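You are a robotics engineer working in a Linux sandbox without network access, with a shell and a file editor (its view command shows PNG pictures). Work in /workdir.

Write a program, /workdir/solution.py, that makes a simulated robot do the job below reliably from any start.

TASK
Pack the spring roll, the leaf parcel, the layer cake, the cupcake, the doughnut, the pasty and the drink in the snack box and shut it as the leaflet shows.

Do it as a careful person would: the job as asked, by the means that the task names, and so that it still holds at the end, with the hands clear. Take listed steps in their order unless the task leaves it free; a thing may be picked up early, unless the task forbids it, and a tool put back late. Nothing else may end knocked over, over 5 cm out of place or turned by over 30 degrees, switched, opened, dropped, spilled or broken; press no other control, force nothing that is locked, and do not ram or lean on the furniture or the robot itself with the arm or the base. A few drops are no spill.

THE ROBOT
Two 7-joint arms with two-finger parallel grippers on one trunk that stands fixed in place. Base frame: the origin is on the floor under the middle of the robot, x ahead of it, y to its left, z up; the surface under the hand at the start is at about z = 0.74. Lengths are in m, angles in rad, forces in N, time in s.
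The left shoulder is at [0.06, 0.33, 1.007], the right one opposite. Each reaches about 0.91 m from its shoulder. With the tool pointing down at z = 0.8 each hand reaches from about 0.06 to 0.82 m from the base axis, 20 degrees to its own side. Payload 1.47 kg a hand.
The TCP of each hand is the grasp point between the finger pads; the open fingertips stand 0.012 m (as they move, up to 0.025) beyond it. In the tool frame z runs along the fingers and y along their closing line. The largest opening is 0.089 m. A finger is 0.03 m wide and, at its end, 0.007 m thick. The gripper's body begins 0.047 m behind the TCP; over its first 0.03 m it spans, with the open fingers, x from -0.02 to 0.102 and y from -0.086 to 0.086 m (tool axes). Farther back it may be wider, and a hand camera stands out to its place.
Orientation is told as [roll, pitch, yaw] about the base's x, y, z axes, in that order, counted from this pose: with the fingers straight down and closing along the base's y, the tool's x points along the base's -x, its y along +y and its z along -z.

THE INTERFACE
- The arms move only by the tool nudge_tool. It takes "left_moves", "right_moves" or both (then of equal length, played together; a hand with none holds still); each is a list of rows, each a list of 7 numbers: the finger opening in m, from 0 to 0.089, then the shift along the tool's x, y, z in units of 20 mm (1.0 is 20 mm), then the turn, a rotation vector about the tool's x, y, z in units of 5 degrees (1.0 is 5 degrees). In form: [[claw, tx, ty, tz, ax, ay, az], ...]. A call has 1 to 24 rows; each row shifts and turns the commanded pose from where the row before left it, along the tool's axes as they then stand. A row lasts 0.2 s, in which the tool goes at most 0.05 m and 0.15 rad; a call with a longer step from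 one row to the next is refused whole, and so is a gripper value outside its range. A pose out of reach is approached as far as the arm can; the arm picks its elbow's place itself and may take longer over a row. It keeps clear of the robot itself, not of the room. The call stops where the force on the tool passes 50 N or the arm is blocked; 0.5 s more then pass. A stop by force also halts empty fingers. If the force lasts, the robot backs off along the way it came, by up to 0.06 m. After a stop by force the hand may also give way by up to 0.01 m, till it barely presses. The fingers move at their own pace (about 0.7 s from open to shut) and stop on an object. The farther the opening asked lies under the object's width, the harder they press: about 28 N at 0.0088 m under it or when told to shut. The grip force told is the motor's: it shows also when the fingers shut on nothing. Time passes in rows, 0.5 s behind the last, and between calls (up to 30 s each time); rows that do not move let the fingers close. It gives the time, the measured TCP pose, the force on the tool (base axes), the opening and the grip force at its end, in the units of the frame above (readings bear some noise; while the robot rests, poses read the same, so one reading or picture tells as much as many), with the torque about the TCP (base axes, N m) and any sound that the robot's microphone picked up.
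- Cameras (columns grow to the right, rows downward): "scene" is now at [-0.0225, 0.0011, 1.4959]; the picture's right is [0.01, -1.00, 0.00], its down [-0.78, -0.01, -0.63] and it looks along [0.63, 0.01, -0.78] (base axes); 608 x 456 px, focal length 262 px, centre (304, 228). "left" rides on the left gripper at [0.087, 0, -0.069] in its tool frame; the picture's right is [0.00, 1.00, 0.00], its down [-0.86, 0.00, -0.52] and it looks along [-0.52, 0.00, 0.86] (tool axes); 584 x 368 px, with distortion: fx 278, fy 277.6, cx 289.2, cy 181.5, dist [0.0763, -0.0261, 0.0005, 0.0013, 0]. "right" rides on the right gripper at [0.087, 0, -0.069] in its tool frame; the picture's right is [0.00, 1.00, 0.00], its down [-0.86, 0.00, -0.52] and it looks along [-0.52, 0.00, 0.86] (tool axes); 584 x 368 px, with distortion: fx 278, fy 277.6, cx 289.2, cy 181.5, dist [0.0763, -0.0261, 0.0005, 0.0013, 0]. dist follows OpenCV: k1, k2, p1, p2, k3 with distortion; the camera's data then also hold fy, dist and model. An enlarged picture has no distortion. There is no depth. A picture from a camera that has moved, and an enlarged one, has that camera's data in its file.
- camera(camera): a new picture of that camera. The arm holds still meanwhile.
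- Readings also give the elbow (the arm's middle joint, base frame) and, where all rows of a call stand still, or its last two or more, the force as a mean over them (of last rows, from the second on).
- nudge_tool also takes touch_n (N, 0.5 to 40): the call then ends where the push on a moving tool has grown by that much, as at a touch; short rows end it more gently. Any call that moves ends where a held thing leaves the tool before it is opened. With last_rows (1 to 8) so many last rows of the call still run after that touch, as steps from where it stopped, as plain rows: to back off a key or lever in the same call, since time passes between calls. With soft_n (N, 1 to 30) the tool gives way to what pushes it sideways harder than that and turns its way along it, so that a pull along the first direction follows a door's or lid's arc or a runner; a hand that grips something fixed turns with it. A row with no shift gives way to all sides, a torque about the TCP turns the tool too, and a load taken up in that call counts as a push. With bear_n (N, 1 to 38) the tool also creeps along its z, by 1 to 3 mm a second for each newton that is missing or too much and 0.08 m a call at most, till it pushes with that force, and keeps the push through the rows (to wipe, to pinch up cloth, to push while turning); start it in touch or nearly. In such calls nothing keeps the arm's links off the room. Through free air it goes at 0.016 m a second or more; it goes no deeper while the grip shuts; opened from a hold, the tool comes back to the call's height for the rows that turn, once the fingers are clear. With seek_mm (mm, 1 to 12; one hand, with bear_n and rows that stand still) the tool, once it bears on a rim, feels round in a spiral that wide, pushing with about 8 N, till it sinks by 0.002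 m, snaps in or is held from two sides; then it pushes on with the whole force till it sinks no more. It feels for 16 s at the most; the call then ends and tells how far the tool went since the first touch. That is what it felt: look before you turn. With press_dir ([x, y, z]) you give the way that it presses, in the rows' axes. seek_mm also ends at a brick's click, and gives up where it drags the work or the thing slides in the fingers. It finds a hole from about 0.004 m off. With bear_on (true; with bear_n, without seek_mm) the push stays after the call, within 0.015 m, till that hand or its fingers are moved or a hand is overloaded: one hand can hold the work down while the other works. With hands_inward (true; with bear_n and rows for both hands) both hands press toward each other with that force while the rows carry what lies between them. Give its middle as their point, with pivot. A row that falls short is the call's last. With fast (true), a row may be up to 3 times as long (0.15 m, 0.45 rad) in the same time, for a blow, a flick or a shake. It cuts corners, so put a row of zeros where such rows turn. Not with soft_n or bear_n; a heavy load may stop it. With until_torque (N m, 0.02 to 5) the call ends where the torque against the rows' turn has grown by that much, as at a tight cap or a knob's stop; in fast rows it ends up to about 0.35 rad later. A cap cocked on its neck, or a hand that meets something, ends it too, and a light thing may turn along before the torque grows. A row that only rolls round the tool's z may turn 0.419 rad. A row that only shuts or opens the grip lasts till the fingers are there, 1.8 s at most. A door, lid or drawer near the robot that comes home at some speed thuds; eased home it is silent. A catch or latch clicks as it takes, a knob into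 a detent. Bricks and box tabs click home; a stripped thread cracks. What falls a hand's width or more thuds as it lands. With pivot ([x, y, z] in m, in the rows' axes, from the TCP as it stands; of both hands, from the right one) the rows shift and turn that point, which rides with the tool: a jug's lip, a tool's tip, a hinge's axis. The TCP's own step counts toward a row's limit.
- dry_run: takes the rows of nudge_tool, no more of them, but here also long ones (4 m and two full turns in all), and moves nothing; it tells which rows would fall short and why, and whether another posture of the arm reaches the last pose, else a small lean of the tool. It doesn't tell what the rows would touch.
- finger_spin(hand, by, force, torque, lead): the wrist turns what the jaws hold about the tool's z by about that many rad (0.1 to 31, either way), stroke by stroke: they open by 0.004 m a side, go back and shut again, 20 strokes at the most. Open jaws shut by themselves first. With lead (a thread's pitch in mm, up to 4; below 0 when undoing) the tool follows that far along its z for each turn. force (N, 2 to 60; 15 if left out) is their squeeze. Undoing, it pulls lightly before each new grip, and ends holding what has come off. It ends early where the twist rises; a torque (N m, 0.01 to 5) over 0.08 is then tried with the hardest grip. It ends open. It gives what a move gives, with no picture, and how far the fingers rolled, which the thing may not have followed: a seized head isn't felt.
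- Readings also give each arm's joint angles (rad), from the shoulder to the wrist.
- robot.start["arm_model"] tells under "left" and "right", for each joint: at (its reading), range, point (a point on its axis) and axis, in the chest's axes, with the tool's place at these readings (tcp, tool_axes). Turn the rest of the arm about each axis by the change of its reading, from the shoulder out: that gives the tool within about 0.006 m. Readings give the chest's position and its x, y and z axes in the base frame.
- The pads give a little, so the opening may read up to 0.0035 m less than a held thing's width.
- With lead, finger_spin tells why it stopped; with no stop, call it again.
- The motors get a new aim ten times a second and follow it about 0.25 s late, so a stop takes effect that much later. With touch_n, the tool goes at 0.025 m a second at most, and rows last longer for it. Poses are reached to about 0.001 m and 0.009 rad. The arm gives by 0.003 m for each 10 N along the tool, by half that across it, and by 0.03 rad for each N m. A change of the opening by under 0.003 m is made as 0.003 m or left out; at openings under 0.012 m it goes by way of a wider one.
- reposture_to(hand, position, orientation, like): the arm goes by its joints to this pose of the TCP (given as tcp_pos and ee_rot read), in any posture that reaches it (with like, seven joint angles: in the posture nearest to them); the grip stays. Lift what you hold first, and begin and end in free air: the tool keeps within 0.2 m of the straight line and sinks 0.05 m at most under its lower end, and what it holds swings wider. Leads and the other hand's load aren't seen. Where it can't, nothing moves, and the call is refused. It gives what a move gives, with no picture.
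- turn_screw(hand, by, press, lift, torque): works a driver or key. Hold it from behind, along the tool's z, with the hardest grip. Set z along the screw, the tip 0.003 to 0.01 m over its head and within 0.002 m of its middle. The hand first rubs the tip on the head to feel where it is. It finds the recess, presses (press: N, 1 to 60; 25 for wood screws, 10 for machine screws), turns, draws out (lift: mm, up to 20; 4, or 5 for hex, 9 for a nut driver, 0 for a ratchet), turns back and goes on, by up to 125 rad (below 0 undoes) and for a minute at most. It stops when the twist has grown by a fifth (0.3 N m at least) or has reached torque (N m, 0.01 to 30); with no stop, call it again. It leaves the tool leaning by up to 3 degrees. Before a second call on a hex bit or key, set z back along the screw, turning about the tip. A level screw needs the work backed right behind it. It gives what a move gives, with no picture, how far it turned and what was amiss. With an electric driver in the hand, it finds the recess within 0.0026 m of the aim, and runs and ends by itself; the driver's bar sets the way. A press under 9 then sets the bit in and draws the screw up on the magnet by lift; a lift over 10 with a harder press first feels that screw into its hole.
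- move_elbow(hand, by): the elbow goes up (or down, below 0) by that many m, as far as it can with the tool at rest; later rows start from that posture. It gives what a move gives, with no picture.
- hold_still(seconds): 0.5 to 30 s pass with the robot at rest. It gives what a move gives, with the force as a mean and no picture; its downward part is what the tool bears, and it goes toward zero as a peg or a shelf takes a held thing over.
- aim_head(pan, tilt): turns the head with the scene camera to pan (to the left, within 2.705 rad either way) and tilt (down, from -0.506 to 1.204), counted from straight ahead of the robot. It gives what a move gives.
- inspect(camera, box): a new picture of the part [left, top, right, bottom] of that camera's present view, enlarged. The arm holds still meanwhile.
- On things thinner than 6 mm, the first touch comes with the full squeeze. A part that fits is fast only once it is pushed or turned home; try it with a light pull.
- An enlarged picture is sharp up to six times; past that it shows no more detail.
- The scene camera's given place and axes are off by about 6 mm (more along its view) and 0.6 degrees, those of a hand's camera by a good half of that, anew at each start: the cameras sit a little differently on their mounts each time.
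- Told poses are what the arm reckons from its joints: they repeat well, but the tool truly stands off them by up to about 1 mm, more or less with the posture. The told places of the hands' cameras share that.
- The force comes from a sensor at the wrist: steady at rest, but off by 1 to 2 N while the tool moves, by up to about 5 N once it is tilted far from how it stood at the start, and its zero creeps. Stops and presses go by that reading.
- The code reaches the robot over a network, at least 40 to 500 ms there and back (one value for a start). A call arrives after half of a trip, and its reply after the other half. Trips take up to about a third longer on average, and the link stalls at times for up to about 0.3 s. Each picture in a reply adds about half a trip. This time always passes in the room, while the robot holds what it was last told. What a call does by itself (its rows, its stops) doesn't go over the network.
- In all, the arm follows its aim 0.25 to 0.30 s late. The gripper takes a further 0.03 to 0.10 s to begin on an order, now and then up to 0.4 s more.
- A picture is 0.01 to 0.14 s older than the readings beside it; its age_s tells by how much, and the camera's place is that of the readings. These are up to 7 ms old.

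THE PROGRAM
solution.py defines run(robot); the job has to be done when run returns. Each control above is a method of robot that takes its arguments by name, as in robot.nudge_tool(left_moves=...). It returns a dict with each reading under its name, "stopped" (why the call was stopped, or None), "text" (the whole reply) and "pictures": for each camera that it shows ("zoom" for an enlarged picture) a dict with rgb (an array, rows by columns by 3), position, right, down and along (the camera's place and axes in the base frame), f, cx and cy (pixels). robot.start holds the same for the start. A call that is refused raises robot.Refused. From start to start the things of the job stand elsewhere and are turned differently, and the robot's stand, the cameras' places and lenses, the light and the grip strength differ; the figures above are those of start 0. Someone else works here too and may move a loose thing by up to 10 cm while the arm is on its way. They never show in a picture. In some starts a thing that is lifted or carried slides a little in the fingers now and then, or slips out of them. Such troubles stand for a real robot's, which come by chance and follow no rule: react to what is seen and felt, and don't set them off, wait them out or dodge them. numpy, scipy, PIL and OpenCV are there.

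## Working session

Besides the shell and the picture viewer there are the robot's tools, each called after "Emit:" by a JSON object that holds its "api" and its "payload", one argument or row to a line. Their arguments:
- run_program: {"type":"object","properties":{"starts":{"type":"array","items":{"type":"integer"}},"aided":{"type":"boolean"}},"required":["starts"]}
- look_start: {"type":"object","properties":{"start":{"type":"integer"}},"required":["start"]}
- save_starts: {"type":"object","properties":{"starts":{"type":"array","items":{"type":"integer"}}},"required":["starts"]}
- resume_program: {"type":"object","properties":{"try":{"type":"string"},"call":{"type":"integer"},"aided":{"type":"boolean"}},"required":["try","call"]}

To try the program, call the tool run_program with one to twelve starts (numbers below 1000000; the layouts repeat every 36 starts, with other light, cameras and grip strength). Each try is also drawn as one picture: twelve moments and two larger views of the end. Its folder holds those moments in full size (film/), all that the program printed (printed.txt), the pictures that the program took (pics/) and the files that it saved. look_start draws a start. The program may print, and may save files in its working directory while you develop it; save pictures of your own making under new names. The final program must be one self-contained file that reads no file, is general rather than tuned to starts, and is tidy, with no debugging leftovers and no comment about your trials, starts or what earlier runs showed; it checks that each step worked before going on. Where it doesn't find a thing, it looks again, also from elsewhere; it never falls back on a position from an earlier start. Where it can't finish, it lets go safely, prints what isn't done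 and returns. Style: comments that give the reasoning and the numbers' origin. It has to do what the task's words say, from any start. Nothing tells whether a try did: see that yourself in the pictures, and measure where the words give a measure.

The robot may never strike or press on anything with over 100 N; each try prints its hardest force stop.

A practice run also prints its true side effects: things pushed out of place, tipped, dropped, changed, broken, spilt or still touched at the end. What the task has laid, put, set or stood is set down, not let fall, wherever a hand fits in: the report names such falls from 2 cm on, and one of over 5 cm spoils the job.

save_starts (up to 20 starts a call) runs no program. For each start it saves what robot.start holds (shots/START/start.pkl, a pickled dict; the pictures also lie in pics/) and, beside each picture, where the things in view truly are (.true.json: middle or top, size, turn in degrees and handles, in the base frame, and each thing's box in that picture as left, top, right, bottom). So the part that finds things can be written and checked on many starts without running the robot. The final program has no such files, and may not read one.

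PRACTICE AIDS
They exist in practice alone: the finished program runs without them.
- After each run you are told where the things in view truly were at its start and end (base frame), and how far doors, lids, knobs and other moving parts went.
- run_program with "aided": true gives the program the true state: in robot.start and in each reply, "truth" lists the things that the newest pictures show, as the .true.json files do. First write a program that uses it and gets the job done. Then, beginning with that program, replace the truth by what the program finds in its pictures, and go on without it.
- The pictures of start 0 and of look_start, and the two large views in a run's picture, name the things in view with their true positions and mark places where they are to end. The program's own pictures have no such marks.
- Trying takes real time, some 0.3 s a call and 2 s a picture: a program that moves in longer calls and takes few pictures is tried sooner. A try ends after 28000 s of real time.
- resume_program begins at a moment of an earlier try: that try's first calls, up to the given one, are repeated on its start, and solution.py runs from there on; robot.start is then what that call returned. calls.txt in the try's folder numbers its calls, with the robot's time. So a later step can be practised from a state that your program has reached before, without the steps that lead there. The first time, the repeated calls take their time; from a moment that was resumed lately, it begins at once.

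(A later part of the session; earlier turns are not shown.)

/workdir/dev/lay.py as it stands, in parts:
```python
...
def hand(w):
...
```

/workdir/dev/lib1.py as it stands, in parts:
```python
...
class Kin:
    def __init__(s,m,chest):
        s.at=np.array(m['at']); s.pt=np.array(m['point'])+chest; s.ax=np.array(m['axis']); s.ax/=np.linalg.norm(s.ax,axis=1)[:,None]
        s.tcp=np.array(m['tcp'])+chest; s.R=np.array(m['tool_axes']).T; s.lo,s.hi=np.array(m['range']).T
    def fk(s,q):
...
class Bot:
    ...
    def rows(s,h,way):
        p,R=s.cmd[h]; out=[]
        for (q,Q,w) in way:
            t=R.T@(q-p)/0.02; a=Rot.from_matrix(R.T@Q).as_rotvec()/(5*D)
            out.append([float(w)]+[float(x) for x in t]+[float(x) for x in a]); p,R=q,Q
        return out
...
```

View /workdir/pics/a.png

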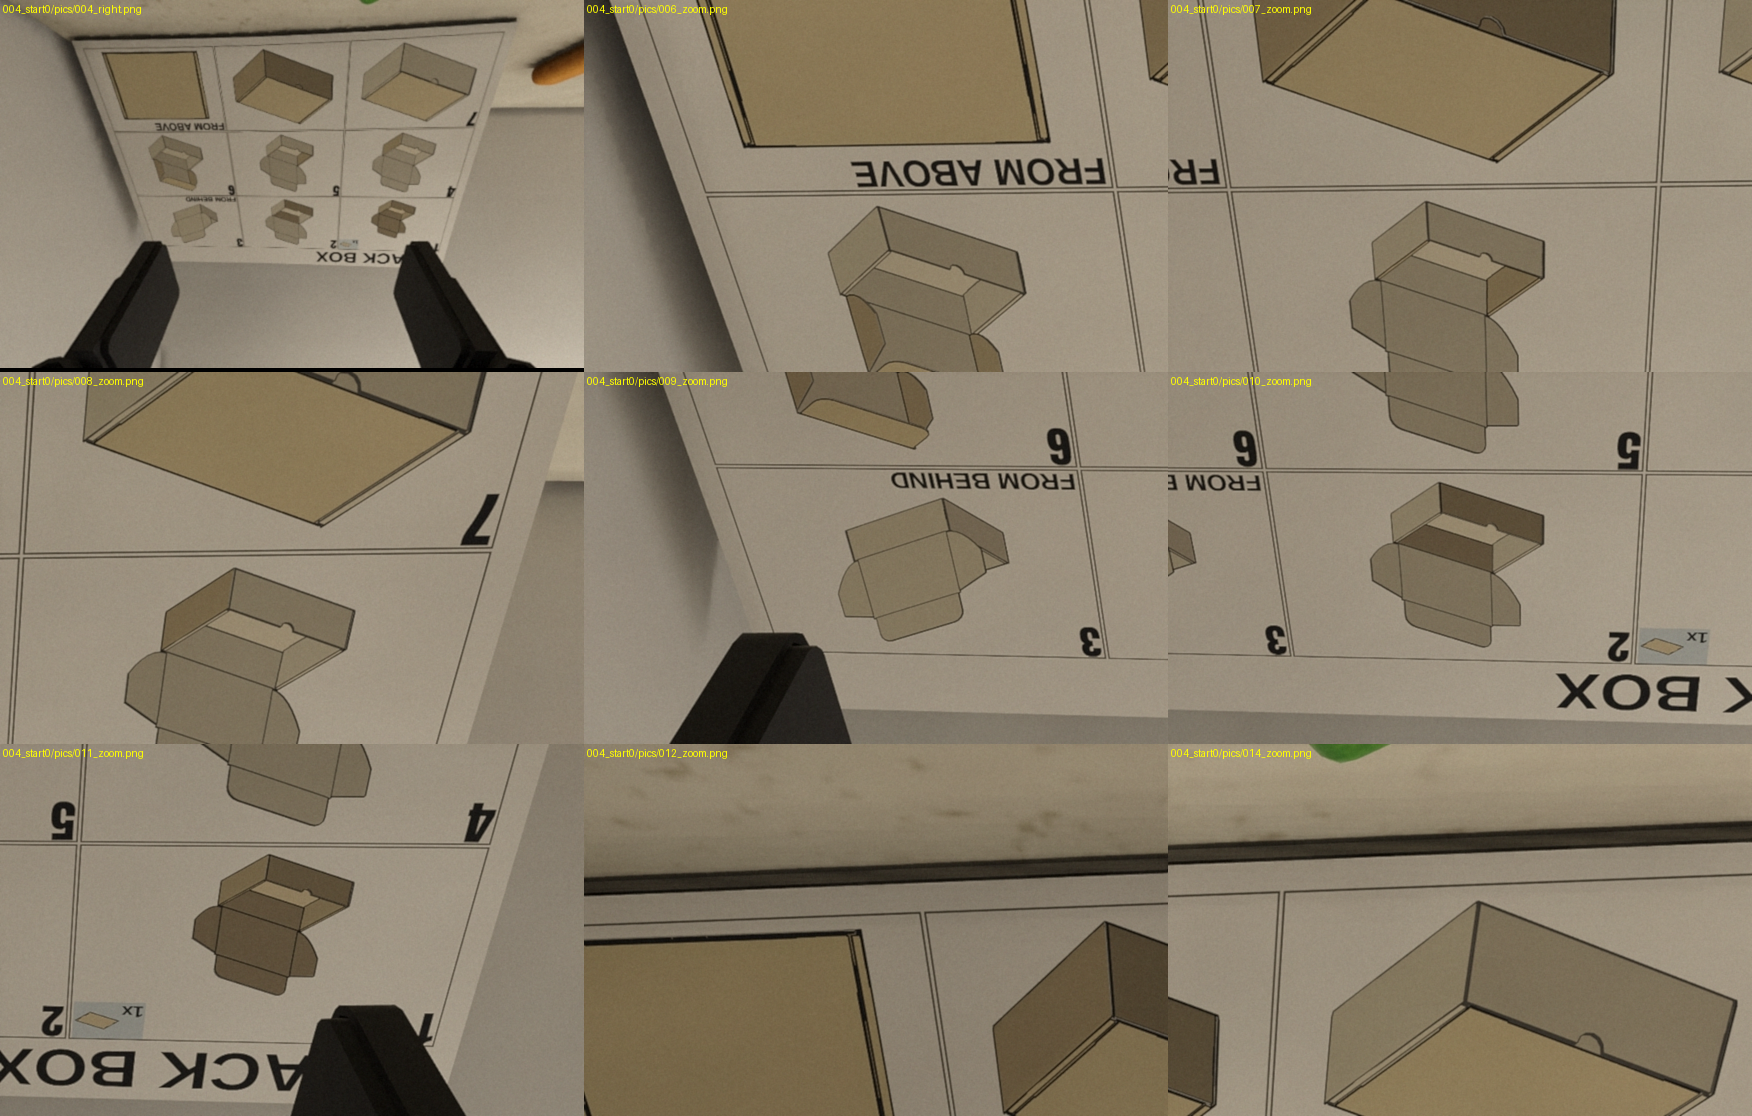

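```bash
cd /workdir; grep -E '^(T |held|free|gripped)' runs/009_start13/printed.txt runs/008_start0/printed.txt -h | cut -c1-200 | head -60; cat runs/010_start3/calls.txt | cut -c1-150 | head -20
```

```text
gripped lid -0.1 flap None LW -0.4 RW 0.1 front None back None box [0.555, 0.01, 0.741] -90.0 0 F [-0.5, -0.5, 1.4] [-0.1, -1.3, 0.6]
T [0.25, 0.05, -0.06] [0.04, 0.05, 0.07]
held 10 lid -0.2 flap None LW 9.2 RW 0.2 front None back None box [0.555, 0.01, 0.741] -90.0 0 F [-0.3, -1.3, 1.7] [0.2, -0.6, 0.4]
T [0.24, 0.01, 0.03] [0.07, 0.05, 0.07]
free lid -0.2 flap None LW 0.7 RW 1.1 front None back None box [0.553, 0.009, 0.741] -89.0 0 F [0.1, -0.7, 1.4] [0.0, -1.3, 0.4]
T [0.31, 0.11, 0.02] [0.09, 0.03, 0.05]
held 30 lid -0.3 flap None LW 29.5 RW 0.1 front None back None box [0.555, 0.009, 0.741] -90.0 0 F [0.0, 1.1, 1.6] [0.2, -3.9, 0.6]
T [0.32, 0.14, 0.03] [0.06, 0.04, 0.08]
free lid -0.2 flap None LW 13.0 RW 2.2 front None back None box [0.551, 0.007, 0.741] -88.0 0 F [0.4, -1.3, 1.7] [-0.3, -1.3, 0.7]
T [0.26, 0.2, 0.13] [0.12, 0.04, 0.03]
held 60 lid -0.4 flap -0.0 LW 59.7 RW 0.3 front None back None box [0.555, 0.009, 0.741] -90.0 0 F [0.5, 0.5, 1.3] [0.2, -3.3, 0.4]
T [0.26, 0.22, 0.09] [0.08, 0.03, 0.06]
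free lid -0.3 flap None LW 30.9 RW 2.4 front None back None box [0.551, 0.007, 0.741] -88.0 0 F [0.4, -1.8, 1.0] [-0.1, -1.5, 0.6]
T [0.21, 0.08, 0.18] [0.2, 0.06, 0.08]
held 90 lid -0.4 flap -0.0 LW 89.0 RW 0.8 front None back None box [0.554, 0.008, 0.741] -89.0 0 F [0.9, -0.8, 3.2] [0.4, -1.9, 0.1]
T [0.21, 0.23, 0.15] [0.21, 0.05, 0.1]
free lid -0.5 flap None LW 48.1 RW 3.3 front None back None box [0.55, 0.005, 0.741] -87.0 0 F [1.2, -1.6, 0.9] [-0.3, -1.5, 0.8]
free 20s lid -0.5 flap -0.0 LW 48.1 RW 3.2 front None back None box [0.55, 0.005, 0.741] -87.0 0 F [1.4, -1.8, 0.9] [-0.4, -1.4, 1.0]
T [0.4, 0.27, -0.01] [0.14, 0.04, 0.06]
held 115 lid -0.5 flap -0.0 LW 63.0 RW 2.3 front None back None box [0.552, 0.007, 0.741] -88.0 0 F [0.9, -4.2, 1.5] [-0.2, 0.8, 1.7]
T [0.25, 0.26, 0.1] [0.1, 0.04, 0.06]
free lid -0.5 flap -0.0 LW 53.1 RW 2.4 front None back None box [0.551, 0.007, 0.741] -87.0 0 F [0.6, -1.6, 1.4] [0.0, -1.2, 0.8]
free 20s lid -0.4 flap -0.0 LW 53.1 RW 2.4 front None back None box [0.551, 0.007, 0.741] -87.0 0 F [1.1, -1.5, 1.4] [0.0, -1.2, 1.0]
T [0.24, 0.1, 0.05] [0.04, -0.05, 0.07]
held 10 lid -0.1 flap 9.7 LW 47.9 RW 0.1 front None back None box [0.556, 0.01, 0.741] -90.0 0 F [0.3, -1.3, 1.4] [-0.3, -0.8, 1.3]
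T [0.24, 0.01, 0.03] [0.05, 0.03, 0.07]
free lid -0.4 flap 0.7 LW 47.9 RW 2.5 front None back None box [0.551, 0.007, 0.741] -87.0 0 F [-0.3, -1.4, 0.9] [0.1, -1.1, 0.8]
T [0.34, 0.28, 0.11] [0.11, -0.03, 0.09]
held 30 lid 0.0 flap 29.1 LW 47.7 RW -0.0 front None back None box [0.557, 0.01, 0.741] -90.0 0 F [0.3, 1.0, 2.0] [0.4, -3.4, 0.8]
T [0.34, 0.16, 0.05] [0.07, 0.03, 0.07]
free lid -0.4 flap 13.0 LW 47.7 RW 2.7 front None back None box [0.551, 0.006, 0.741] -87.0 0 F [0.4, -1.6, 1.7] [-0.2, -1.7, 1.1]
T [0.39, 0.38, 0.21] [0.0, -0.07, 0.07]
held 60 lid -0.0 flap 59.3 LW 47.5 RW 0.1 front None back None box [0.556, 0.01, 0.742] -90.0 0 F [1.2, -0.7, 1.9] [-0.3, -2.5, 0.9]
T [0.33, 0.26, 0.19] [-0.06, 0.01, 0.08]
free lid -0.3 flap 30.9 LW 47.5 RW 1.5 front None back None box [0.553, 0.008, 0.741] -88.0 0 F [1.1, -2.3, 1.6] [0.0, -1.1, 1.1]
T [0.42, 0.24, 0.33] [-0.41, -0.03, 0.08]
held 90 lid -0.0 flap 89.7 LW 47.4 RW 0.3 front None back None box [0.555, 0.01, 0.742] -90.0 1 F [1.0, -1.0, 3.2] [-0.3, -2.4, 1.0]
T [0.18, 0.23, 0.27] [-0.13, -0.01, 0.08]
free lid -0.6 flap 49.2 LW 47.4 RW -2.5 front None back None box [0.56, 0.016, 0.744] -92.0 1 F [0.9, -2.7, 1.4] [0.0, -1.0, 1.0]
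1 1.5 s nudge_tool
2 3.6 s reposture_to
3 3.8 s camera
4 4.1 s inspect
5 5.9 s reposture_to
6 6.2 s camera
7 6.5 s inspect
8 8.8 s reposture_to
9 9.0 s camera
10 9.3 s inspect
11 11.5 s reposture_to
12 11.7 s camera
13 12.0 s inspect
14 14.2 s reposture_to
15 14.4 s camera
16 14.7 s inspect
17 16.8 s reposture_to
18 17.0 s camera
19 17.3 s inspect
20 19.5 s reposture_to
```

```bash
cd /workdir/dev; cat > p0_core.py <<'EOF'
import cv2
import numpy as np
from scipy.spatial.transform import Rotation

DEG = np.pi / 180
HANDS = ("left", "right")
SIDE = {"left": 1, "right": -1}
TABLE = 0.74


# ---------------------------------------------------------------- poses (4 x 4 matrices, stackable)

def shift(x=0.0, y=0.0, z=0.0):
    T = np.eye(4)
    T[:3, 3] = x, y, z
    return T


def turn(x=0.0, y=0.0, z=0.0):
    """A turn by this rotation vector."""
    T = np.eye(4)
    T[:3, :3] = Rotation.from_rotvec([x, y, z]).as_matrix()
    return T


def inverse(T):
    return np.linalg.inv(T)


def apply(T, points):
    return np.asarray(points) @ np.swapaxes(T[..., :3, :3], -1, -2) + T[..., None, :3, 3]


def rotvec(T):
    return Rotation.from_matrix(T[..., :3, :3]).as_rotvec()


def blend(A, B, s):
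    """The pose at share s of the straight way from A to B."""
    T = A @ turn(*s * rotvec(inverse(A) @ B))
    T[:3, 3] = A[:3, 3] + s * (B[:3, 3] - A[:3, 3])
    return T


def heading(T):
    return np.arctan2(T[1, 0], T[0, 0])


def wrap(angle, period=2 * np.pi):
    return (angle + period / 2) % period - period / 2


DOWN = np.diag([-1.0, 1.0, -1.0, 1.0])  # fingers down, closing along y, camera toward the robot


# ---------------------------------------------------------------- the robot's shape and joints

def tip_depth(gap):
    """How far the fingertips stand beyond the TCP: the fingers swing on links."""
    return np.interp(gap, [0, .03, .045, .06, .075, .089], [.024, .0248, .0233, .0208, .017, .012])


def hand_balls(gap):
    """Balls (x, y, z, radius; tool axes) that fill the gripper at this opening."""
    h, t = gap / 2, tip_depth(gap)
    a = np.interp(gap, [0, .03, .045, .06, .075, .089], [.85, .585, .45, .305, .155, 0])  # the links' swing
    knuckle = .035 + .053 * np.cos(a) - .021 * np.sin(a), -.091 + .053 * np.sin(a) + .021 * np.cos(a)
    quarter = [(x, h + .0035, t - d, .0035) for x in (.004, .0125) for d in (.0035, .012)]
    quarter += [(.0125, h + .0035, t - .024, .0035), (.005, h + .007, t - .016, .007), (.009, h + .009, t - .032, .007),
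                (.009, h + .011, t - .046, .007), (.008, h + .026, t - .061, .007), (.006, *knuckle, .008),
                (.009, .031, -.068, .022), (.009, .031, -.115, .024)]
    balls = [(i * x, j * y, z, r) for x, y, z, r in quarter for i in (1, -1) for j in (1, -1)]
    balls += [(0, 0, -.077, .031), (.094, 0, -.084, .02), (.062, 0, -.11, .016), (-.04, 0, -.103, .025),
              (0, 0, -.16, .045), (0, 0, -.21, .047)]
    return np.array(balls)


class Arm:
    """One arm's joints as robot.start tells them. All methods take stacks of postures."""

    def __init__(self, model, chest, side):
        self.side = side
        self.at = np.array(model["at"])
        self.low, self.high = np.array(model["range"]).T
        self.point = np.array(model["point"]) + chest
        self.axis = np.array(model["axis"]) / np.linalg.norm(model["axis"], axis=1)[:, None]
        self.tool0 = shift(*(np.array(model["tcp"]) + chest))
        self.tool0[:3, :3] = Rotation.from_matrix(np.transpose(model["tool_axes"])).as_matrix()
        self.twist = np.zeros((7, 4, 4))
        for S, p, a in zip(self.twist, self.point, self.axis):
            S[:3, :3], S[:3, 3] = np.cross(np.eye(3), a), np.cross(p, a)
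        # Balls (link, centre, radius) along the upper arm, round the elbow and along the forearm.
        P, A = self.point, self.axis
        along = A[4] * np.sign(A[4] @ (P[4] - P[3]))
        self.balls = [(2, P[1] + s * (P[2] - P[1]), .06) for s in (.5, .8)]
        self.balls += [(3, P[3] + s * A[3], .055) for s in (-.065, 0, .065)]
        self.balls += [(4, P[4] - s * along, .05) for s in (0, .06, .12, .18, .24, .3)]
        self.balls += [(4, P[4] - s * along + b * A[5], .045) for s in (0, .07) for b in (-.05, .05)]
        self.balls += [(5, P[6] + s * self.tool0[:3, 2], .05) for s in (-.1, -.13)]

    def links(self, q):
        angle = (q - self.at)[..., None, None]
        T = np.eye(4) + np.sin(angle) * self.twist + (1 - np.cos(angle)) * (self.twist @ self.twist)
        for i in range(1, 7):
            T[..., i, :, :] = T[..., i - 1, :, :] @ T[..., i, :, :]
        return T

    def tool(self, q):
        return self.links(q)[..., 6, :, :] @ self.tool0

    def follow(self, q, goal, steps=4, free=np.ones(7)):
        """Least joint motion from q to the tool pose goal, as the robot's own rows move.
        Gives the postures and whether each is on its goal and well inside the joints' ranges."""
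        q = np.array(np.broadcast_to(q, goal.shape[:-2] + (7,)))
        for step in range(steps + 1):
            L = self.links(q)
            T = L[..., 6, :, :] @ self.tool0
            error = np.concatenate([goal[..., :3, 3] - T[..., :3, 3],
                                    rotvec(goal[..., :3, :3] @ np.swapaxes(T[..., :3, :3], -1, -2))], -1)
            if step == steps:
                break
            A = np.einsum("...kij,kj->...ki", L[..., :3, :3], self.axis)
            P = np.einsum("...kij,kj->...ki", L[..., :3, :3], self.point) + L[..., :3, 3]
            J = np.concatenate([np.cross(A, T[..., None, :3, 3] - P), A], -1) * free[:, None]
            dq = (J @ np.linalg.solve(np.swapaxes(J, -1, -2) @ J + 1e-5 * np.eye(6), error[..., None]))[..., 0]
            q += dq / np.maximum(1, np.abs(dq).max(-1, keepdims=True) / .5)
        return q, np.abs(error).max(-1) < 1e-3

    def sound(self, q):
        """Inside the joints' ranges, and the elbow bent enough that the tool can still go any way."""
        return (np.minimum(q - self.low, self.high - q).min(-1) > .06) & (q[..., 3] > .72)

    def solve(self, goal, swivel):
        """Elbow-up postures for a stack of tool poses, with the third joint (the elbow's swivel) as given."""
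        wrist = goal[:, :3, 3] - .247 * goal[:, :3, 2] - self.point[0]
        q = np.tile([0, .2, 0, 1.9, 0, 1.1, 0], (len(goal), 1))
        q[:, 0], q[:, 2] = np.arctan2(wrist[:, 1], wrist[:, 0]) * self.axis[0, 2], swivel
        free = np.array([1, 1, 0, 1, 1, 1, 1.])
        for _ in range(2):  # the last joint only rolls the tool: set it first, so that the wrist needn't flip
            rest = inverse(self.tool(q)) @ goal
            q[:, 6] += np.arctan2(rest[:, 1, 0] - rest[:, 0, 1], rest[:, 0, 0] + rest[:, 1, 1]) \
                * np.sign(self.axis[6] @ self.tool0[:3, 2])
            q, there = self.follow(q, goal, 6, free)
        q[:, [4, 6]] = wrap(q[:, [4, 6]])
        return q, there & self.sound(q)

    def shape(self, q, hand):
        """Centres and radii of the arm's balls and of hand (balls in tool axes)."""
        L = self.links(q)
        arm = [apply(L[..., link, :, :], [centre]) for link, centre, _ in self.balls]
        centres = np.concatenate(arm + [apply(L[..., 6, :, :] @ self.tool0, hand[:, :3])], -2)
        return centres, np.r_[[b[2] for b in self.balls], hand[:, 3]]
EOF
cat > t1.py <<'EOF'
from p0_core import *
import pickle,time,json,sys
s=pickle.load(open('../shots/3/start.pkl','rb'))
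arms={h:Arm(s['arm_model'][h],np.array(s['chest position']),SIDE[h]) for h in HANDS}
def proj(p,X):
    d=X-p['position']; z=d@p['along']
    return p['cx']+p['f']*(d@p['right'])/z,p['cy']+p['f']*(d@p['down'])/z,z
pic=s['pictures']['scene']; im=cv2.resize(pic['rgb'][...,::-1],None,fx=3,fy=3,interpolation=cv2.INTER_CUBIC)
for h in HANDS:
    c,r=arms[h].shape(np.array(s[h+'_joint angles']),hand_balls(.089)); u,v,z=proj(pic,c)
    for a,b,zz,rr in zip(u,v,z,r):
        if zz>.05: cv2.circle(im,(int(a*3),int(b*3)),int(rr/zz*pic['f']*3),(0,0,255) if rr>.04 else (0,255,0),1)
cv2.imwrite('../pics/a.png',im[100:900])
G=np.array([shift(x,y,.8)@turn(z=a)@turn(y=p)@DOWN for x in(.35,.5,.7,.85) for y in(0,.3) for a in np.arange(12)*.52 for p in(-.6,0,.6)])
t=time.time(); q,ok=arms['left'].solve(G,0.); print(len(G),time.time()-t,ok.reshape(4,2,12,3).sum(2))
EOF
python3 t1.py
```

```text
288 0.020087242126464844 [[[12 12 11]
  [11 11 10]]

 [[12 11 11]
  [11 11 11]]

 [[ 5  0  5]
  [ 6 11  6]]

 [[ 0  0  0]
  [ 2  0  3]]]
```

View /workdir/pics/a.png

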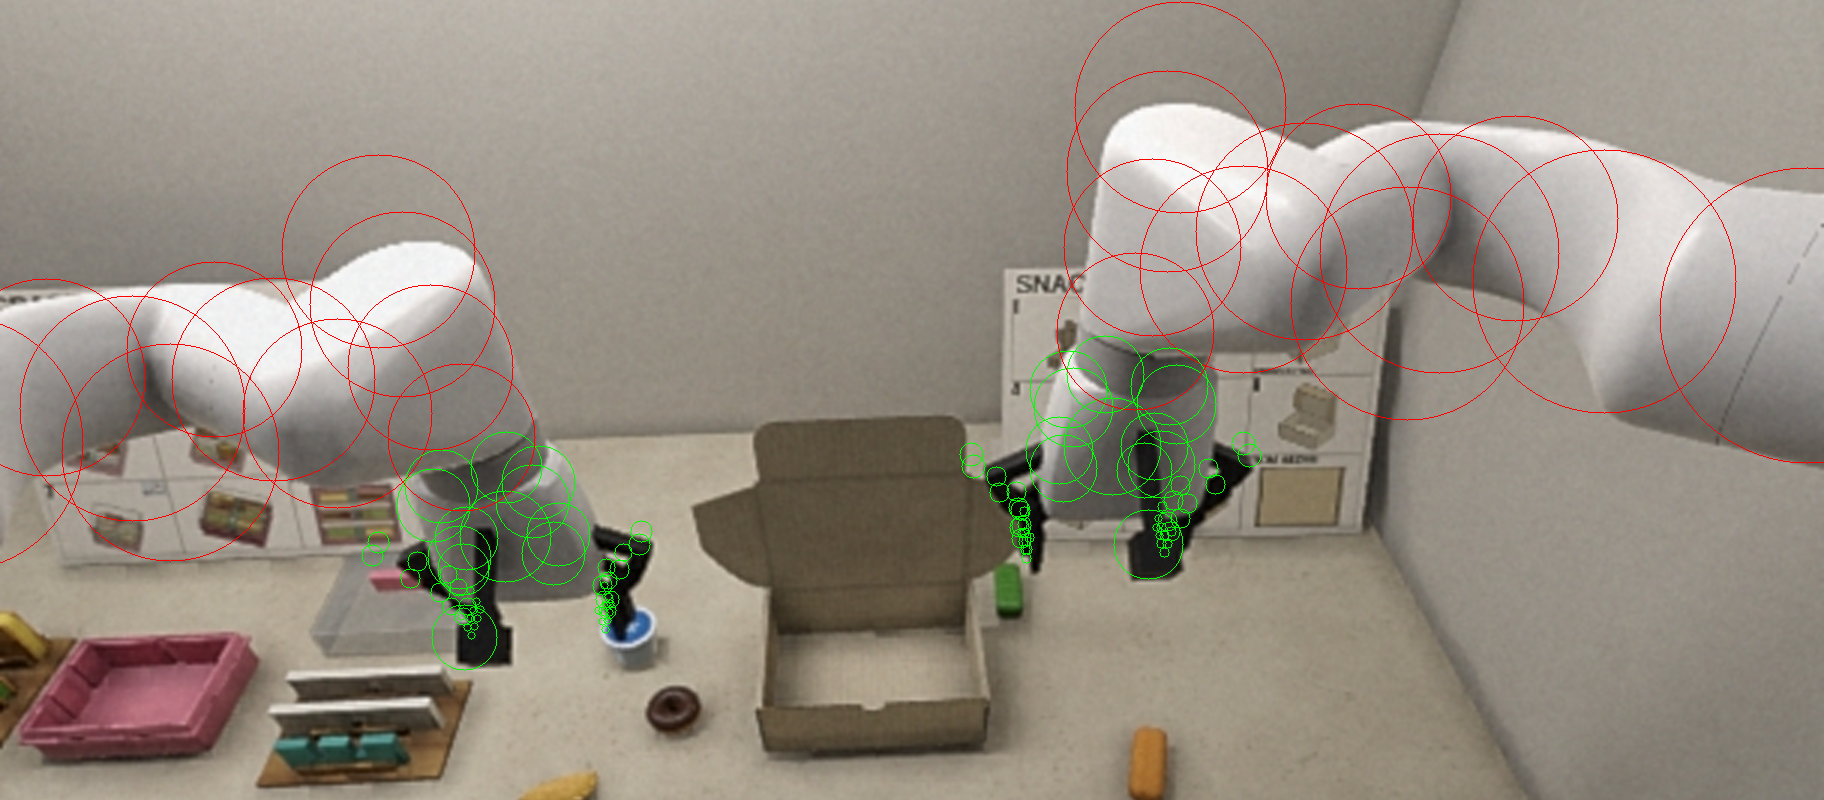

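```bash
cd /workdir/dev; python3 - <<'EOF'
s=open('p0_core.py').read()
s=s.replace("self.balls += [(5, P[6] + s * self.tool0[:3, 2], .05) for s in (-.1, -.13)]","self.balls += [(5, P[6] - .1 * self.tool0[:3, 2], .052)]")
open('p0_core.py','w').write(s)
EOF
cat > p1_rig.py <<'EOF'


class Rig:
    """The robot's calls, in terms of poses."""

    def __init__(self, robot):
        self.robot, self.now = robot, robot.start
        chest = np.array(robot.start["chest position"])
        self.arm = {h: Arm(robot.start["arm_model"][h], chest, SIDE[h]) for h in HANDS}
        self.aim = {h: self.pose(h) for h in HANDS}  # rows count from the commanded pose
        self.gap = {h: min(self.now[h + "_width"], .089) for h in HANDS}

    def pose(self, hand):
        T = shift(*self.now[hand + "_tcp_pos"])
        T[:3, :3] = Rotation.from_euler("xyz", self.now[hand + "_ee_rot"]).as_matrix()
        return T @ DOWN

    def joints(self, hand):
        return np.array(self.now[hand + "_joint angles"])

    def call(self, name, **arguments):
        reply = getattr(self.robot, name)(**arguments)
        self.now = {**self.now, **reply}
        return reply

    def arrived(self, reply, goals):
        """Books the commanded poses after a move and tells whether it ran to its end."""
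        done = not reply["stopped"] and "out of reach" not in reply["text"]
        for hand, goal in goals.items():
            self.aim[hand] = goal if done else self.pose(hand)
        return done

    def play(self, ways, **options):
        """ways: for each hand a list of (pose, opening), one a row."""
        for first in range(0, max(map(len, ways.values())), 24):
            moves, goals = {}, {}
            for hand, way in ways.items():
                rows, goals[hand] = [], self.aim[hand]
                for T, gap in way[first:first + 24]:
                    step = inverse(goals[hand]) @ T
                    rows.append([float(v) for v in (gap, *step[:3, 3] / .02, *rotvec(step) / (5 * DEG))])
                    goals[hand], self.gap[hand] = T, gap
                moves[hand + "_moves"] = rows
            if not self.arrived(self.call("nudge_tool", **moves, **options), goals):
                return False
        return True

    def line(self, start, goal, gap, step=.025):
        """Rows of a straight move; step is the way a row (0.2 s)."""
        count = max(np.linalg.norm(goal[:3, 3] - start[:3, 3]) / step,
                    np.linalg.norm(rotvec(inverse(start) @ goal)) / .12, 1)
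        return [(blend(start, goal, s), gap) for s in np.linspace(0, 1, int(np.ceil(count)) + 1)[1:]]

    def glide(self, hand, *goals, step=.025, **options):
        way = []
        for start, goal in zip((self.aim[hand],) + goals, goals):
            way += self.line(start, goal, self.gap[hand], step)
        return self.play({hand: way}, **options)

    def fingers(self, **gaps):
        """Sets the openings. A call that tells of a loosened hold ends early, so it is given once more."""
        ways = lambda: {h: [(self.aim[h], float(np.clip(gap, 0, .089)))] for h, gap in gaps.items()}
        return self.play(ways()) or self.play(ways())

    def swing(self, hand, q, goal=None):
        """Goes by the joints to posture q; goal is its exact tool pose."""
        goal = self.arm[hand].tool(q) if goal is None else goal
        angles = Rotation.from_matrix((goal @ DOWN)[:3, :3]).as_euler("xyz")
        try:
            reply = self.call("reposture_to", hand=hand, position=goal[:3, 3].tolist(),
                              orientation=angles.tolist(), like=q.tolist())
        except self.robot.Refused:
            return False
        return self.arrived(reply, {hand: goal})
EOF
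cat > dbg.py <<'EOF'


import pickle
AM=pickle.loads(AMBYTES)
TRUTH={}
_call=Rig.call
def _dbg_call(self,name,**a):
    try: r=_call(self,name,**a)
    except self.robot.Refused as e:
        print('   !! refused',name,str(e)[:200]); raise
    for t in r.get('truth') or []: TRUTH[t['name']]=t
    for l in r['text'].split('\n'):
        if any(k in l for k in('leant','stopped','sound','heard','short','reach')): print('   !! t=%.0f'%r.get('t',-1),l[:200])
    return r
Rig.call=_dbg_call
_init=Rig.__init__
def _dbg_init(self,robot):
    if 'arm_model' not in robot.start: robot.start['arm_model']=AM
    for t in robot.start.get('truth') or []: TRUTH[t['name']]=t
    _init(self,robot)
Rig.__init__=_dbg_init
def angs(rig,tag,cams=('scene',)):
    for k in list(TRUTH):
        if 'now' in TRUTH[k]: del TRUTH[k]
    for c in cams: rig.call('camera',camera=c)
    g=lambda n:TRUTH.get('snack box '+n,{}).get('now')
    b=TRUTH.get('snack box',{})
    print(tag,'lid',g('lid'),'flap',g('tuck flap'),'LW',g('left lid wing'),'RW',g('right lid wing'),'box',b.get('centre'),b.get('yaw'),b.get('tilt'),'F',rig.now['left_force'],rig.now['right_force'])
EOF
python3 - <<'EOF'
import pickle
s=pickle.load(open('/workdir/shots/3/start.pkl','rb'))
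t=open('/workdir/dev/dbg.py').read().replace("pickle.loads(AMBYTES)",repr(s['arm_model']))
open('/workdir/dev/dbg.py','w').write(t)
EOF
cat > geo.py <<'EOF'

def lid_frame(box,lid): return box@shift(.074,0,.071)@turn(y=-lid)
def wing_frame(box,lid,fold,side): return lid_frame(box,lid)@shift(y=side*.0975)@turn(z=side*fold)
def flap_frame(box,lid,fold): return lid_frame(box,lid)@shift(z=.145)@turn(y=-fold)
def wing_grip(box,lid,fold,side,back=0,lean=38*DEG,s=.052,t=.112):
    return wing_frame(box,lid,fold,side)@shift(0,side*s,t)@turn(x=-side*lean)@turn(z=side*90*DEG)@DOWN@shift(z=-back)
def vee(box,lid,fold,side,d=.04,gap=.047,up=0,v=.03):
    tip=(flap_frame(box,lid,fold)@shift(.001+up,side*v,d))[:3,3]
    T=lid_frame(box,lid)@turn(y=36*DEG)@turn(z=-side*90*DEG)@DOWN
    T[:3,3]=tip
    return T@shift(0,gap/2*side,-tip_depth(gap))
EOF
cat > t2.py <<'EOF'
exec(open('p0_core.py').read()); exec(open('geo.py').read())
import pickle
np.set_printoptions(precision=2,suppress=True,linewidth=150)
s=pickle.load(open('../shots/3/start.pkl','rb'))
arms={h:Arm(s['arm_model'][h],np.array(s['chest position']),SIDE[h]) for h in HANDS}
box=shift(.555,.01,.74)
print(wing_grip(box,0,0,1),wing_grip(box,0,90*DEG,1),vee(box,45*DEG,0,1),vee(box,45*DEG,108*DEG,1),sep='\n')
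for bx,by in[(.555,.06),(.555,-.14),(.605,.06),(.605,-.14)]:
  box=shift(bx,by,.74)
  for h in HANDS:
    a=arms[h]; sd=SIDE[h]
    way=[wing_grip(box,0,0,sd,.07)]+[wing_grip(box,0,f*DEG,sd) for f in range(0,96,5)]+[wing_grip(box,l*DEG,92*DEG,sd) for l in range(0,46,3)]
    for sw in(-.5,0,.5):
        q,ok=a.solve(way[0][None],sw); q=q[0]; good=ok[0]; el=[]; q0=q; mx=0
        for T in way:
            q2,ok=a.follow(q,T); mx=max(mx,np.abs(q2-q).max()); q=q2; good&=ok&a.sound(q); el.append(apply(a.links(q)[3],[a.point[3]])[0])
        print(bx,by,h,sw,good,q0,q,'%.2f'%mx,np.min(el,0),np.max(el,0))
EOF
python3 t2.py
```

```text
[[-0.   -1.    0.    0.63]
 [-0.79  0.   -0.62  0.16]
 [ 0.62 -0.   -0.79  0.92]
 [ 0.    0.    0.    1.  ]]
[[ 0.79 -0.    0.62  0.58]
 [-0.   -1.   -0.    0.11]
 [ 0.62 -0.   -0.79  0.92]
 [ 0.    0.    0.    1.  ]]
[[-0.    0.99  0.16  0.52]
 [ 1.    0.    0.    0.04]
 [-0.    0.16 -0.99  0.97]
 [ 0.    0.    0.    1.  ]]
[[-0.    0.99  0.16  0.53]
 [ 1.    0.    0.    0.04]
 [-0.    0.16 -0.99  0.9 ]
 [ 0.    0.    0.    1.  ]]
0.555 0.06 left -0.5 True [ 0.29  0.42 -0.5   1.6   0.86  1.41 -2.01] [ 2.09  1.76 -1.12  2.74  0.28 -0.68  1.76] 0.59 [-0.04  0.04  0.93] [0.23 0.31 1.3 ]
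0.555 0.06 left 0 False [-0.11  0.38  0.    1.62  0.69  1.3  -1.92] [ 0.92  0.27 -0.25  2.66 -2.41  1.24  3.07] 0.67 [0.11 0.24 1.25] [0.23 0.35 1.3 ]
0.555 0.06 left 0.5 False [-0.51  0.42  0.5   1.64  0.5   1.22 -1.82] [ 0.48  0.26  0.17  2.67 -2.45  1.31  3.  ] 0.67 [0.11 0.26 1.25] [0.23 0.39 1.3 ]
0.555 0.06 right -0.5 True [ 0.52  0.42 -0.5   1.63  0.92  1.26 -1.86] [ 2.03  1.44 -0.97  2.32  1.21 -0.5   0.62] 0.24 [-0.03 -0.27  1.02] [ 0.22 -0.05  1.28]
0.555 0.06 right 0 True [ 0.12  0.37  0.    1.65  0.73  1.15 -1.77] [ 2.2   1.66 -1.14  2.46  0.61 -0.3   1.33] 0.32 [-0.07 -0.31  0.96] [ 0.23 -0.05  1.29]
0.555 0.06 right 0.5 True [-0.29  0.41  0.5   1.66  0.53  1.06 -1.66] [ 2.25  1.76 -1.32  2.5  -0.17 -0.29  2.07] 0.34 [-0.08 -0.35  0.94] [ 0.24 -0.05  1.29]
0.555 -0.14 left -0.5 True [ 0.65  0.47 -0.5   1.57  0.96  1.19 -1.76] [ 2.25  1.85 -1.23  2.18  1.04  0.03  0.99] 0.19 [-0.08  0.05  0.91] [0.23 0.25 1.27]
0.555 -0.14 left 0 True [ 0.26  0.42  0.    1.59  0.75  1.07 -1.66] [ 2.23  1.77 -1.24  2.23  0.68 -0.04  1.27] 0.22 [-0.08  0.06  0.93] [0.24 0.29 1.27]
0.555 -0.14 left 0.5 True [-0.14  0.46  0.5   1.61  0.51  0.97 -1.54] [ 2.23  1.71 -1.29  2.27  0.24 -0.06  1.64] 0.23 [-0.08  0.06  0.95] [0.26 0.33 1.27]
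0.555 -0.14 right -0.5 False [ 0.13  0.48 -0.5   1.51  0.84  1.52 -2.11] [ 0.5   0.19 -0.08  2.79 -2.69  1.3   3.11] 0.68 [ 0.1  -0.33  1.24] [ 0.24 -0.28  1.3 ]
0.555 -0.14 right 0 False [-0.25  0.43  0.    1.53  0.65  1.41 -2.01] [-0.05  0.21  0.43  2.8  -2.73  1.34  3.03] 0.73 [ 0.09 -0.37  1.25] [ 0.23 -0.31  1.3 ]
0.555 -0.14 right 0.5 True [-0.64  0.47  0.5   1.55  0.45  1.33 -1.89] [-0.71  0.37  1.01  2.82 -2.83  1.43  2.83] 0.74 [ 0.09 -0.41  1.24] [ 0.22 -0.29  1.3 ]
0.605 0.06 left -0.5 True [ 0.23  0.62 -0.5   1.32  0.93  1.5  -1.97] [ 1.15  0.97 -0.52  2.42  0.73 -1.27  0.46] 0.22 [0.11 0.1  1.14] [0.27 0.31 1.28]
0.605 0.06 left 0 True [-0.1   0.56  0.    1.35  0.68  1.37 -1.86] [ 1.53  1.23 -0.87  2.49  0.7  -1.02  0.85] 0.31 [0.11 0.04 1.07] [0.27 0.35 1.29]
0.605 0.06 left 0.5 True [-0.45  0.61  0.5   1.37  0.41  1.27 -1.73] [ 1.82  1.63 -1.12  2.57  0.43 -0.78  1.46] 0.33 [0.03 0.03 0.97] [0.27 0.4  1.29]
0.605 0.06 right -0.5 True [ 0.44  0.61 -0.5   1.35  0.97  1.37 -1.83] [ 1.66  1.23 -0.79  2.15  1.13 -0.78  0.39] 0.18 [ 0.07 -0.27  1.07] [ 0.26 -0.04  1.27]
0.605 0.06 right 0 True [ 0.1   0.55  0.    1.38  0.71  1.23 -1.72] [ 1.92  1.53 -1.06  2.26  0.94 -0.46  0.86] 0.22 [ 0.   -0.31  0.99] [ 0.27 -0.04  1.27]
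0.605 0.06 right 0.5 True [-0.25  0.6   0.5   1.4   0.42  1.12 -1.59] [ 2.01  1.67 -1.19  2.34  0.51 -0.37  1.37] 0.23 [-0.02 -0.36  0.96] [ 0.28 -0.04  1.27]
0.605 -0.14 left -0.5 True [ 0.55  0.66 -0.5   1.29  1.    1.3  -1.72] [ 2.06  1.85 -1.26  2.03  1.15 -0.03  0.84] 0.17 [-0.03  0.04  0.91] [0.27 0.24 1.24]
0.605 -0.14 left 0 True [ 0.23  0.6   0.    1.31  0.71  1.16 -1.61] [ 2.05  1.78 -1.25  2.09  0.81 -0.09  1.12] 0.18 [-0.03  0.04  0.93] [0.28 0.28 1.25]
0.605 -0.14 left 0.5 True [-0.11  0.65  0.5   1.34  0.39  1.05 -1.47] [ 2.05  1.74 -1.29  2.15  0.39 -0.12  1.49] 0.19 [-0.03  0.04  0.94] [0.29 0.33 1.26]
0.605 -0.14 right -0.5 True [ 0.07  0.68 -0.5   1.22  0.92  1.62 -2.04] [ 0.76  0.91 -0.39  2.51  0.47 -1.51  0.41] 0.26 [ 0.13 -0.34  1.15] [ 0.28 -0.16  1.29]
0.605 -0.14 right 0 True [-0.24  0.62  0.    1.24  0.64  1.48 -1.94] [ 1.22  1.17 -0.81  2.56  0.51 -1.31  0.86] 0.38 [ 0.13 -0.38  1.09] [ 0.27 -0.08  1.29]
0.605 -0.14 right 0.5 True [-0.56  0.67  0.5   1.26  0.36  1.39 -1.8 ] [ 1.55  1.59 -1.08  2.63  0.42 -1.09  1.42] 0.40 [ 0.11 -0.42  0.98] [ 0.26 -0.04  1.29]
```

```bash
cd /workdir/dev; cat > geo.py <<'EOF'

def lid_frame(box,lid): return box@shift(.074,0,.071)@turn(y=-lid)
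def wing_frame(box,lid,fold,side): return lid_frame(box,lid)@shift(y=side*.0975)@turn(z=side*fold)
def flap_frame(box,lid,fold): return lid_frame(box,lid)@shift(z=.145)@turn(y=-fold)
def wing_grip(box,lid,fold,side,back=0,lean=10*DEG,s=.052,t=.118):
    return wing_frame(box,lid,fold,side)@shift(0,side*s,t)@turn(x=-side*lean)@turn(z=-side*90*DEG)@DOWN@shift(z=-back)
def vee(box,lid,fold,side,d=.04,gap=.047,up=0,v=.03):
    tip=(flap_frame(box,lid,fold)@shift(.001+up,side*v,d))[:3,3]
    T=lid_frame(box,lid)@turn(y=36*DEG)@turn(z=-side*90*DEG)@DOWN
    T[:3,3]=tip
    return T@shift(0,gap/2*side,-tip_depth(gap))
EOF
cat > t2.py <<'EOF'
exec(open('p0_core.py').read()); exec(open('geo.py').read())
import pickle
np.set_printoptions(precision=2,suppress=True,linewidth=150)
s=pickle.load(open('../shots/3/start.pkl','rb'))
arms={h:Arm(s['arm_model'][h],np.array(s['chest position']),SIDE[h]) for h in HANDS}
for bx,by in[(.555,.06),(.555,-.14),(.605,.06),(.605,-.14)]:
  box=shift(bx,by,.74)
  for h in HANDS:
    a=arms[h]; sd=SIDE[h]
    way=[wing_grip(box,0,0,sd,.07)]+[wing_grip(box,0,f*DEG,sd) for f in range(0,96,5)]+[wing_grip(box,l*DEG,92*DEG,sd) for l in range(0,41,4)]
    for sw in(-.6,0,.6):
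        q,ok=a.solve(way[0][None],sw); q=q[0]; good=ok[0]; el=[]; q0=q; mx=0
        for T in way:
            q2,ok=a.follow(q,T); mx=max(mx,np.abs(q2-q).max()); q=q2; good&=ok&a.sound(q); el.append(apply(a.links(q)[3],[a.point[3]])[0])
        print(bx,by,h[0],sw,good,'%.2f'%q0[6],q,'%.2f'%mx,np.min(el,0)[1],np.max(el,0)[1].round(2))
EOF
python3 t2.py | cut -c1-110
```

```text
0.555 0.06 l -0.6 False 1.50 [ 1.44  0.05 -1.05  2.47 -2.13  0.32  5.63] 0.35 0.24147657014480012 0.32
0.555 0.06 l 0 False 1.64 [ 0.54  0.02 -0.15  2.48 -2.12  0.36  5.59] 0.36 0.28747568834671744 0.31
0.555 0.06 l 0.6 False 1.78 [-0.02  0.02  0.42  2.48 -2.11  0.37  5.58] 0.36 0.30985974568424685 0.36
0.555 0.06 r -0.6 False 1.68 [ 1.98  0.75 -1.21  2.46  0.35 -0.15  3.89] 0.16 -0.22822083235217622 -0.12
0.555 0.06 r 0 False 1.84 [ 1.28  0.23 -0.64  2.29 -1.68  0.39  5.43] 0.25 -0.2757699823137974 -0.23
0.555 0.06 r 0.6 False 2.02 [ 0.59  0.19  0.09  2.3  -1.73  0.53  5.4 ] 0.22 -0.32213674215362814 -0.27
0.555 -0.14 l -0.6 False 1.80 [ 2.01  0.93 -1.18  2.22  0.57  0.06  3.84] 0.16 0.08520194593540609 0.2
0.555 -0.14 l 0 False 1.97 [ 1.75  0.57 -1.06  2.15 -1.07  0.2   5.11] 0.19 0.14382162722627212 0.24
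0.555 -0.14 l 0.6 False 2.16 [ 0.89  0.33 -0.08  2.11 -1.51  0.58  5.3 ] 0.18 0.220496361518268 0.29
0.555 -0.14 r -0.6 False 1.36 [ 0.82 -0.05 -0.63  2.53 -2.47  0.27  5.77] 0.51 -0.34602280868996055 -0.28
0.555 -0.14 r 0 False 1.50 [ 0.09 -0.03  0.1   2.52 -2.5   0.25  5.82] 0.57 -0.3328130646586433 -0.31
0.555 -0.14 r 0.6 False 1.64 [-0.84 -0.06  1.04  2.51 -2.56  0.23  5.91] 0.71 -0.3794906933094287 -0.31
0.605 0.06 l -0.6 False 1.48 [ 1.4   0.44 -0.87  2.55  0.46 -0.45  3.39] 0.17 0.1836152578134449 0.26
0.605 0.06 l 0 False 1.64 [ 1.09  0.22 -0.77  2.28 -2.21  0.19  5.74] 0.49 0.2541708824214376 0.31
0.605 0.06 l 0.6 False 1.82 [ 0.31  0.15  0.03  2.32 -2.13  0.32  5.55] 0.36 0.2990137289535492 0.36
0.605 0.06 r -0.6 False 1.67 [ 1.74  0.76 -1.02  2.28  0.74 -0.15  3.46] 0.17 -0.22156793660658142 -0.1
0.605 0.06 r 0 False 1.84 [ 1.72  0.74 -1.28  2.26 -0.88 -0.14  4.9 ] 0.20 -0.2660229729379637 -0.12
0.605 0.06 r 0.6 False 2.02 [ 0.72  0.29 -0.13  2.15 -1.72  0.43  5.35] 0.23 -0.3148980961003438 -0.25
0.605 -0.14 l -0.6 False 1.83 [ 1.85  1.   -1.13  2.06  0.81  0.1   3.58] 0.23 0.06750842564284176 0.2
0.605 -0.14 l 0 False 1.97 [ 1.7   0.77 -1.1   2.1  -0.46  0.04  4.6 ] 0.23 0.10481614908738757 0.23
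0.605 -0.14 l 0.6 False 2.13 [ 0.9   0.43 -0.18  1.98 -1.48  0.49  5.22] 0.23 0.20441581784654467 0.28
0.605 -0.14 r -0.6 False 1.35 [ 1.05  0.31 -0.75  2.66  0.21 -0.57  3.37] 0.18 -0.28471896987868367 -0.22
0.605 -0.14 r 0 False 1.52 [ 0.56  0.12 -0.4   2.33 -2.56  0.19  5.89] 0.81 -0.3338355680870495 -0.29
0.605 -0.14 r 0.6 False 1.70 [ 0.02  0.11  0.14  2.35 -2.49  0.23  5.77] 0.57 -0.38736265419844873 -0.32
```

```bash
cd /workdir/dev; sed -i 's/lean=10\*DEG,s=.052,t=.118/lean=12*DEG,s=.047,t=.133/; s/turn(x=-side\*lean)@turn(z=-side\*90\*DEG)/turn(x=-side*lean)@turn(z=side*90*DEG)/' geo.py; sed -i "s/np.min(el,0)\[1\],/np.min(el,0)[1].round(2),/" t2.py; python3 t2.py | cut -c1-110
```

```text
0.555 0.06 l -0.6 True -1.65 [ 1.23 -0.06 -0.82  2.52 -2.1   0.41  2.4 ] 0.30 0.25 0.33
0.555 0.06 l 0 True -1.52 [ 0.45 -0.04 -0.04  2.52 -2.11  0.38  2.43] 0.34 0.29 0.32
0.555 0.06 l 0.6 True -1.38 [-0.15 -0.04  0.55  2.51 -2.11  0.36  2.46] 0.37 0.31 0.36
0.555 0.06 r -0.6 True -1.46 [ 2.06  0.77 -1.29  2.5   0.26 -0.15  0.84] 0.17 -0.23 -0.12
0.555 0.06 r 0 True -1.31 [ 1.19  0.16 -0.51  2.32 -1.7   0.48  2.28] 0.24 -0.28 -0.24
0.555 0.06 r 0.6 True -1.14 [ 0.55  0.14  0.15  2.33 -1.73  0.56  2.26] 0.21 -0.32 -0.27
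0.555 -0.14 l -0.6 True -1.34 [ 2.07  0.95 -1.23  2.25  0.53  0.06  0.74] 0.16 0.09 0.2
0.555 -0.14 l 0 True -1.18 [ 1.72  0.47 -0.99  2.15 -1.25  0.31  2.09] 0.20 0.17 0.25
0.555 -0.14 l 0.6 True -1.00 [ 0.88  0.29 -0.04  2.13 -1.54  0.63  2.18] 0.18 0.23 0.29
0.555 -0.14 r -0.6 True -1.78 [ 0.72 -0.12 -0.53  2.57 -2.43  0.3   2.56] 0.46 -0.35 -0.28
0.555 -0.14 r 0 True -1.65 [-0.04 -0.1   0.24  2.55 -2.51  0.25  2.7 ] 0.59 -0.33 -0.31
0.555 -0.14 r 0.6 True -1.52 [-1.38 -0.66  1.55  2.84 -0.45 -0.67  1.02] 0.37 -0.38 -0.14
0.605 0.06 l -0.6 True -1.67 [ 1.56  0.46 -1.04  2.59  0.39 -0.45  0.35] 0.18 0.18 0.26
0.605 0.06 l 0 True -1.51 [ 0.93  0.12 -0.59  2.34 -2.16  0.28  2.49] 0.41 0.27 0.31
0.605 0.06 l 0.6 True -1.33 [ 0.24  0.1   0.11  2.35 -2.13  0.35  2.41] 0.35 0.3 0.36
0.605 0.06 r -0.6 True -1.47 [ 1.81  0.76 -1.09  2.31  0.71 -0.16  0.36] 0.18 -0.23 -0.11
0.605 0.06 r 0 True -1.31 [ 1.76  0.72 -1.34  2.21 -1.25 -0.11  2.11] 0.27 -0.27 -0.12
0.605 0.06 r 0.6 True -1.13 [ 0.69  0.25 -0.08  2.18 -1.74  0.47  2.22] 0.23 -0.32 -0.26
0.605 -0.14 l -0.6 False -1.31 [ 1.9   1.01 -1.17  2.09  0.81  0.09  0.45] 0.26 0.07 0.21
0.605 -0.14 l 0 False -1.17 [ 1.77  0.76 -1.16  2.12 -0.56  0.05  1.55] 0.25 0.11 0.23
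0.605 -0.14 l 0.6 False -1.02 [ 0.89  0.38 -0.15  2.   -1.52  0.54  2.11] 0.25 0.21 0.28
0.605 -0.14 r -0.6 True -1.79 [ 1.33  0.35 -1.06  2.7   0.08 -0.58  0.38] 0.18 -0.29 -0.22
0.605 -0.14 r 0 True -1.63 [ 0.51  0.06 -0.34  2.38 -2.53  0.23  2.69] 0.63 -0.34 -0.29
0.605 -0.14 r 0.6 True -1.46 [-0.09  0.05  0.26  2.39 -2.49  0.25  2.64] 0.55 -0.39 -0.32
```

```bash
cd /workdir/dev; cat > e5.py <<'EOF'

def best_posture(rig,h,way):
    a=rig.arm[h]; best=None
    for sw in(-.6,-.3,0,.3,.6):
        q,ok=a.solve(way[0][None],sw); q=q0=q[0]; good=ok[0]; mx=0
        for T in way:
            q2,ok=a.follow(q,T); mx=max(mx,np.abs(q2-q).max()); q=q2; good&=ok&a.sound(q)
            mx=max(mx,.15+3*(.24-SIDE[h]*apply(a.links(q)[3],[a.point[3]])[0,1]))
        if good and (best is None or mx<best[0]): best=mx,q0
    return best[1]
def run(robot):
    rig=Rig(robot); c=TRUTH['snack box']['centre']; box=shift(c[0],c[1],TABLE); L=40
    rig.glide('right',shift(.42,-.28,1.08)@DOWN)
    for h in HANDS:
        sd=SIDE[h]
        way=[wing_grip(box,0,0,sd,.06)]+[wing_grip(box,0,f*DEG,sd) for f in range(0,96,5)]+[wing_grip(box,l*DEG,92*DEG,sd) for l in range(0,L+1,4)]
        rig.swing(h,best_posture(rig,h,way),way[0])
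    rig.fingers(left=.03,right=.03)
    rig.play({h:[(wing_grip(box,0,0,SIDE[h],b),.03) for b in(.04,.02,0)] for h in HANDS})
    rig.fingers(left=0,right=0); angs(rig,'gripped')
    rig.play({h:[(wing_grip(box,0,f*DEG,SIDE[h]),0) for f in range(0,96,5)] for h in HANDS}); angs(rig,'folded')
    rig.play({h:[(wing_grip(box,l*DEG,94*DEG,SIDE[h]),0) for l in range(0,L+1,2)] for h in HANDS}); angs(rig,'lowered')
    print(rig.joints('left'),rig.joints('right'))
    rig.fingers(left=.02); rig.glide('left',wing_grip(box,L*DEG,92*DEG,1,.06)); angs(rig,'left off',('scene','right'))
    way=[vee(box,L*DEG,0,1,up=.04)]+[vee(box,L*DEG,f*DEG,1) for f in range(0,109,6)]+[vee(box,l*DEG,108*DEG,1) for l in range(L,76,3)]
    rig.glide('left',shift(0,.05,.08)@rig.aim['left'])
    rig.swing('left',best_posture(rig,'left',way),way[0]); rig.fingers(left=.047); angs(rig,'above')
    rig.glide('left',way[1])
    rig.play({'left':[(vee(box,L*DEG,f*DEG,1),.047) for f in range(0,109,6)]}); angs(rig,'flap',('scene','right','left'))
    rig.fingers(right=.02); rig.glide('right',wing_grip(box,L*DEG,92*DEG,-1,.07)); angs(rig,'right off',('scene','right'))
    for a,b in((L,58),(58,66),(66,75)):
        rig.play({'left':[(vee(box,l*DEG,108*DEG,1),.047) for l in np.linspace(a,b,8)]}); angs(rig,'lid %d'%b,('scene','right'))
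    rig.glide('left',rig.aim['left']@shift(z=-.06)); angs(rig,'free',('scene','right'))
    T=box@shift(-.05,0,.16)@turn(z=-90*DEG)@DOWN
    rig.glide('left',T); rig.fingers(left=.0)
    rig.glide('left',shift(z=-.16+.072+.024)@T,step=.005); angs(rig,'pressed',('scene','right'))
    rig.glide('left',T); angs(rig,'end',('scene','right','left')); rig.call('hold_still',seconds=10); angs(rig,'end')
EOF
cat p0_core.py p1_rig.py dbg.py geo.py e5.py > ../solution.py
```

```text
(no output)
```

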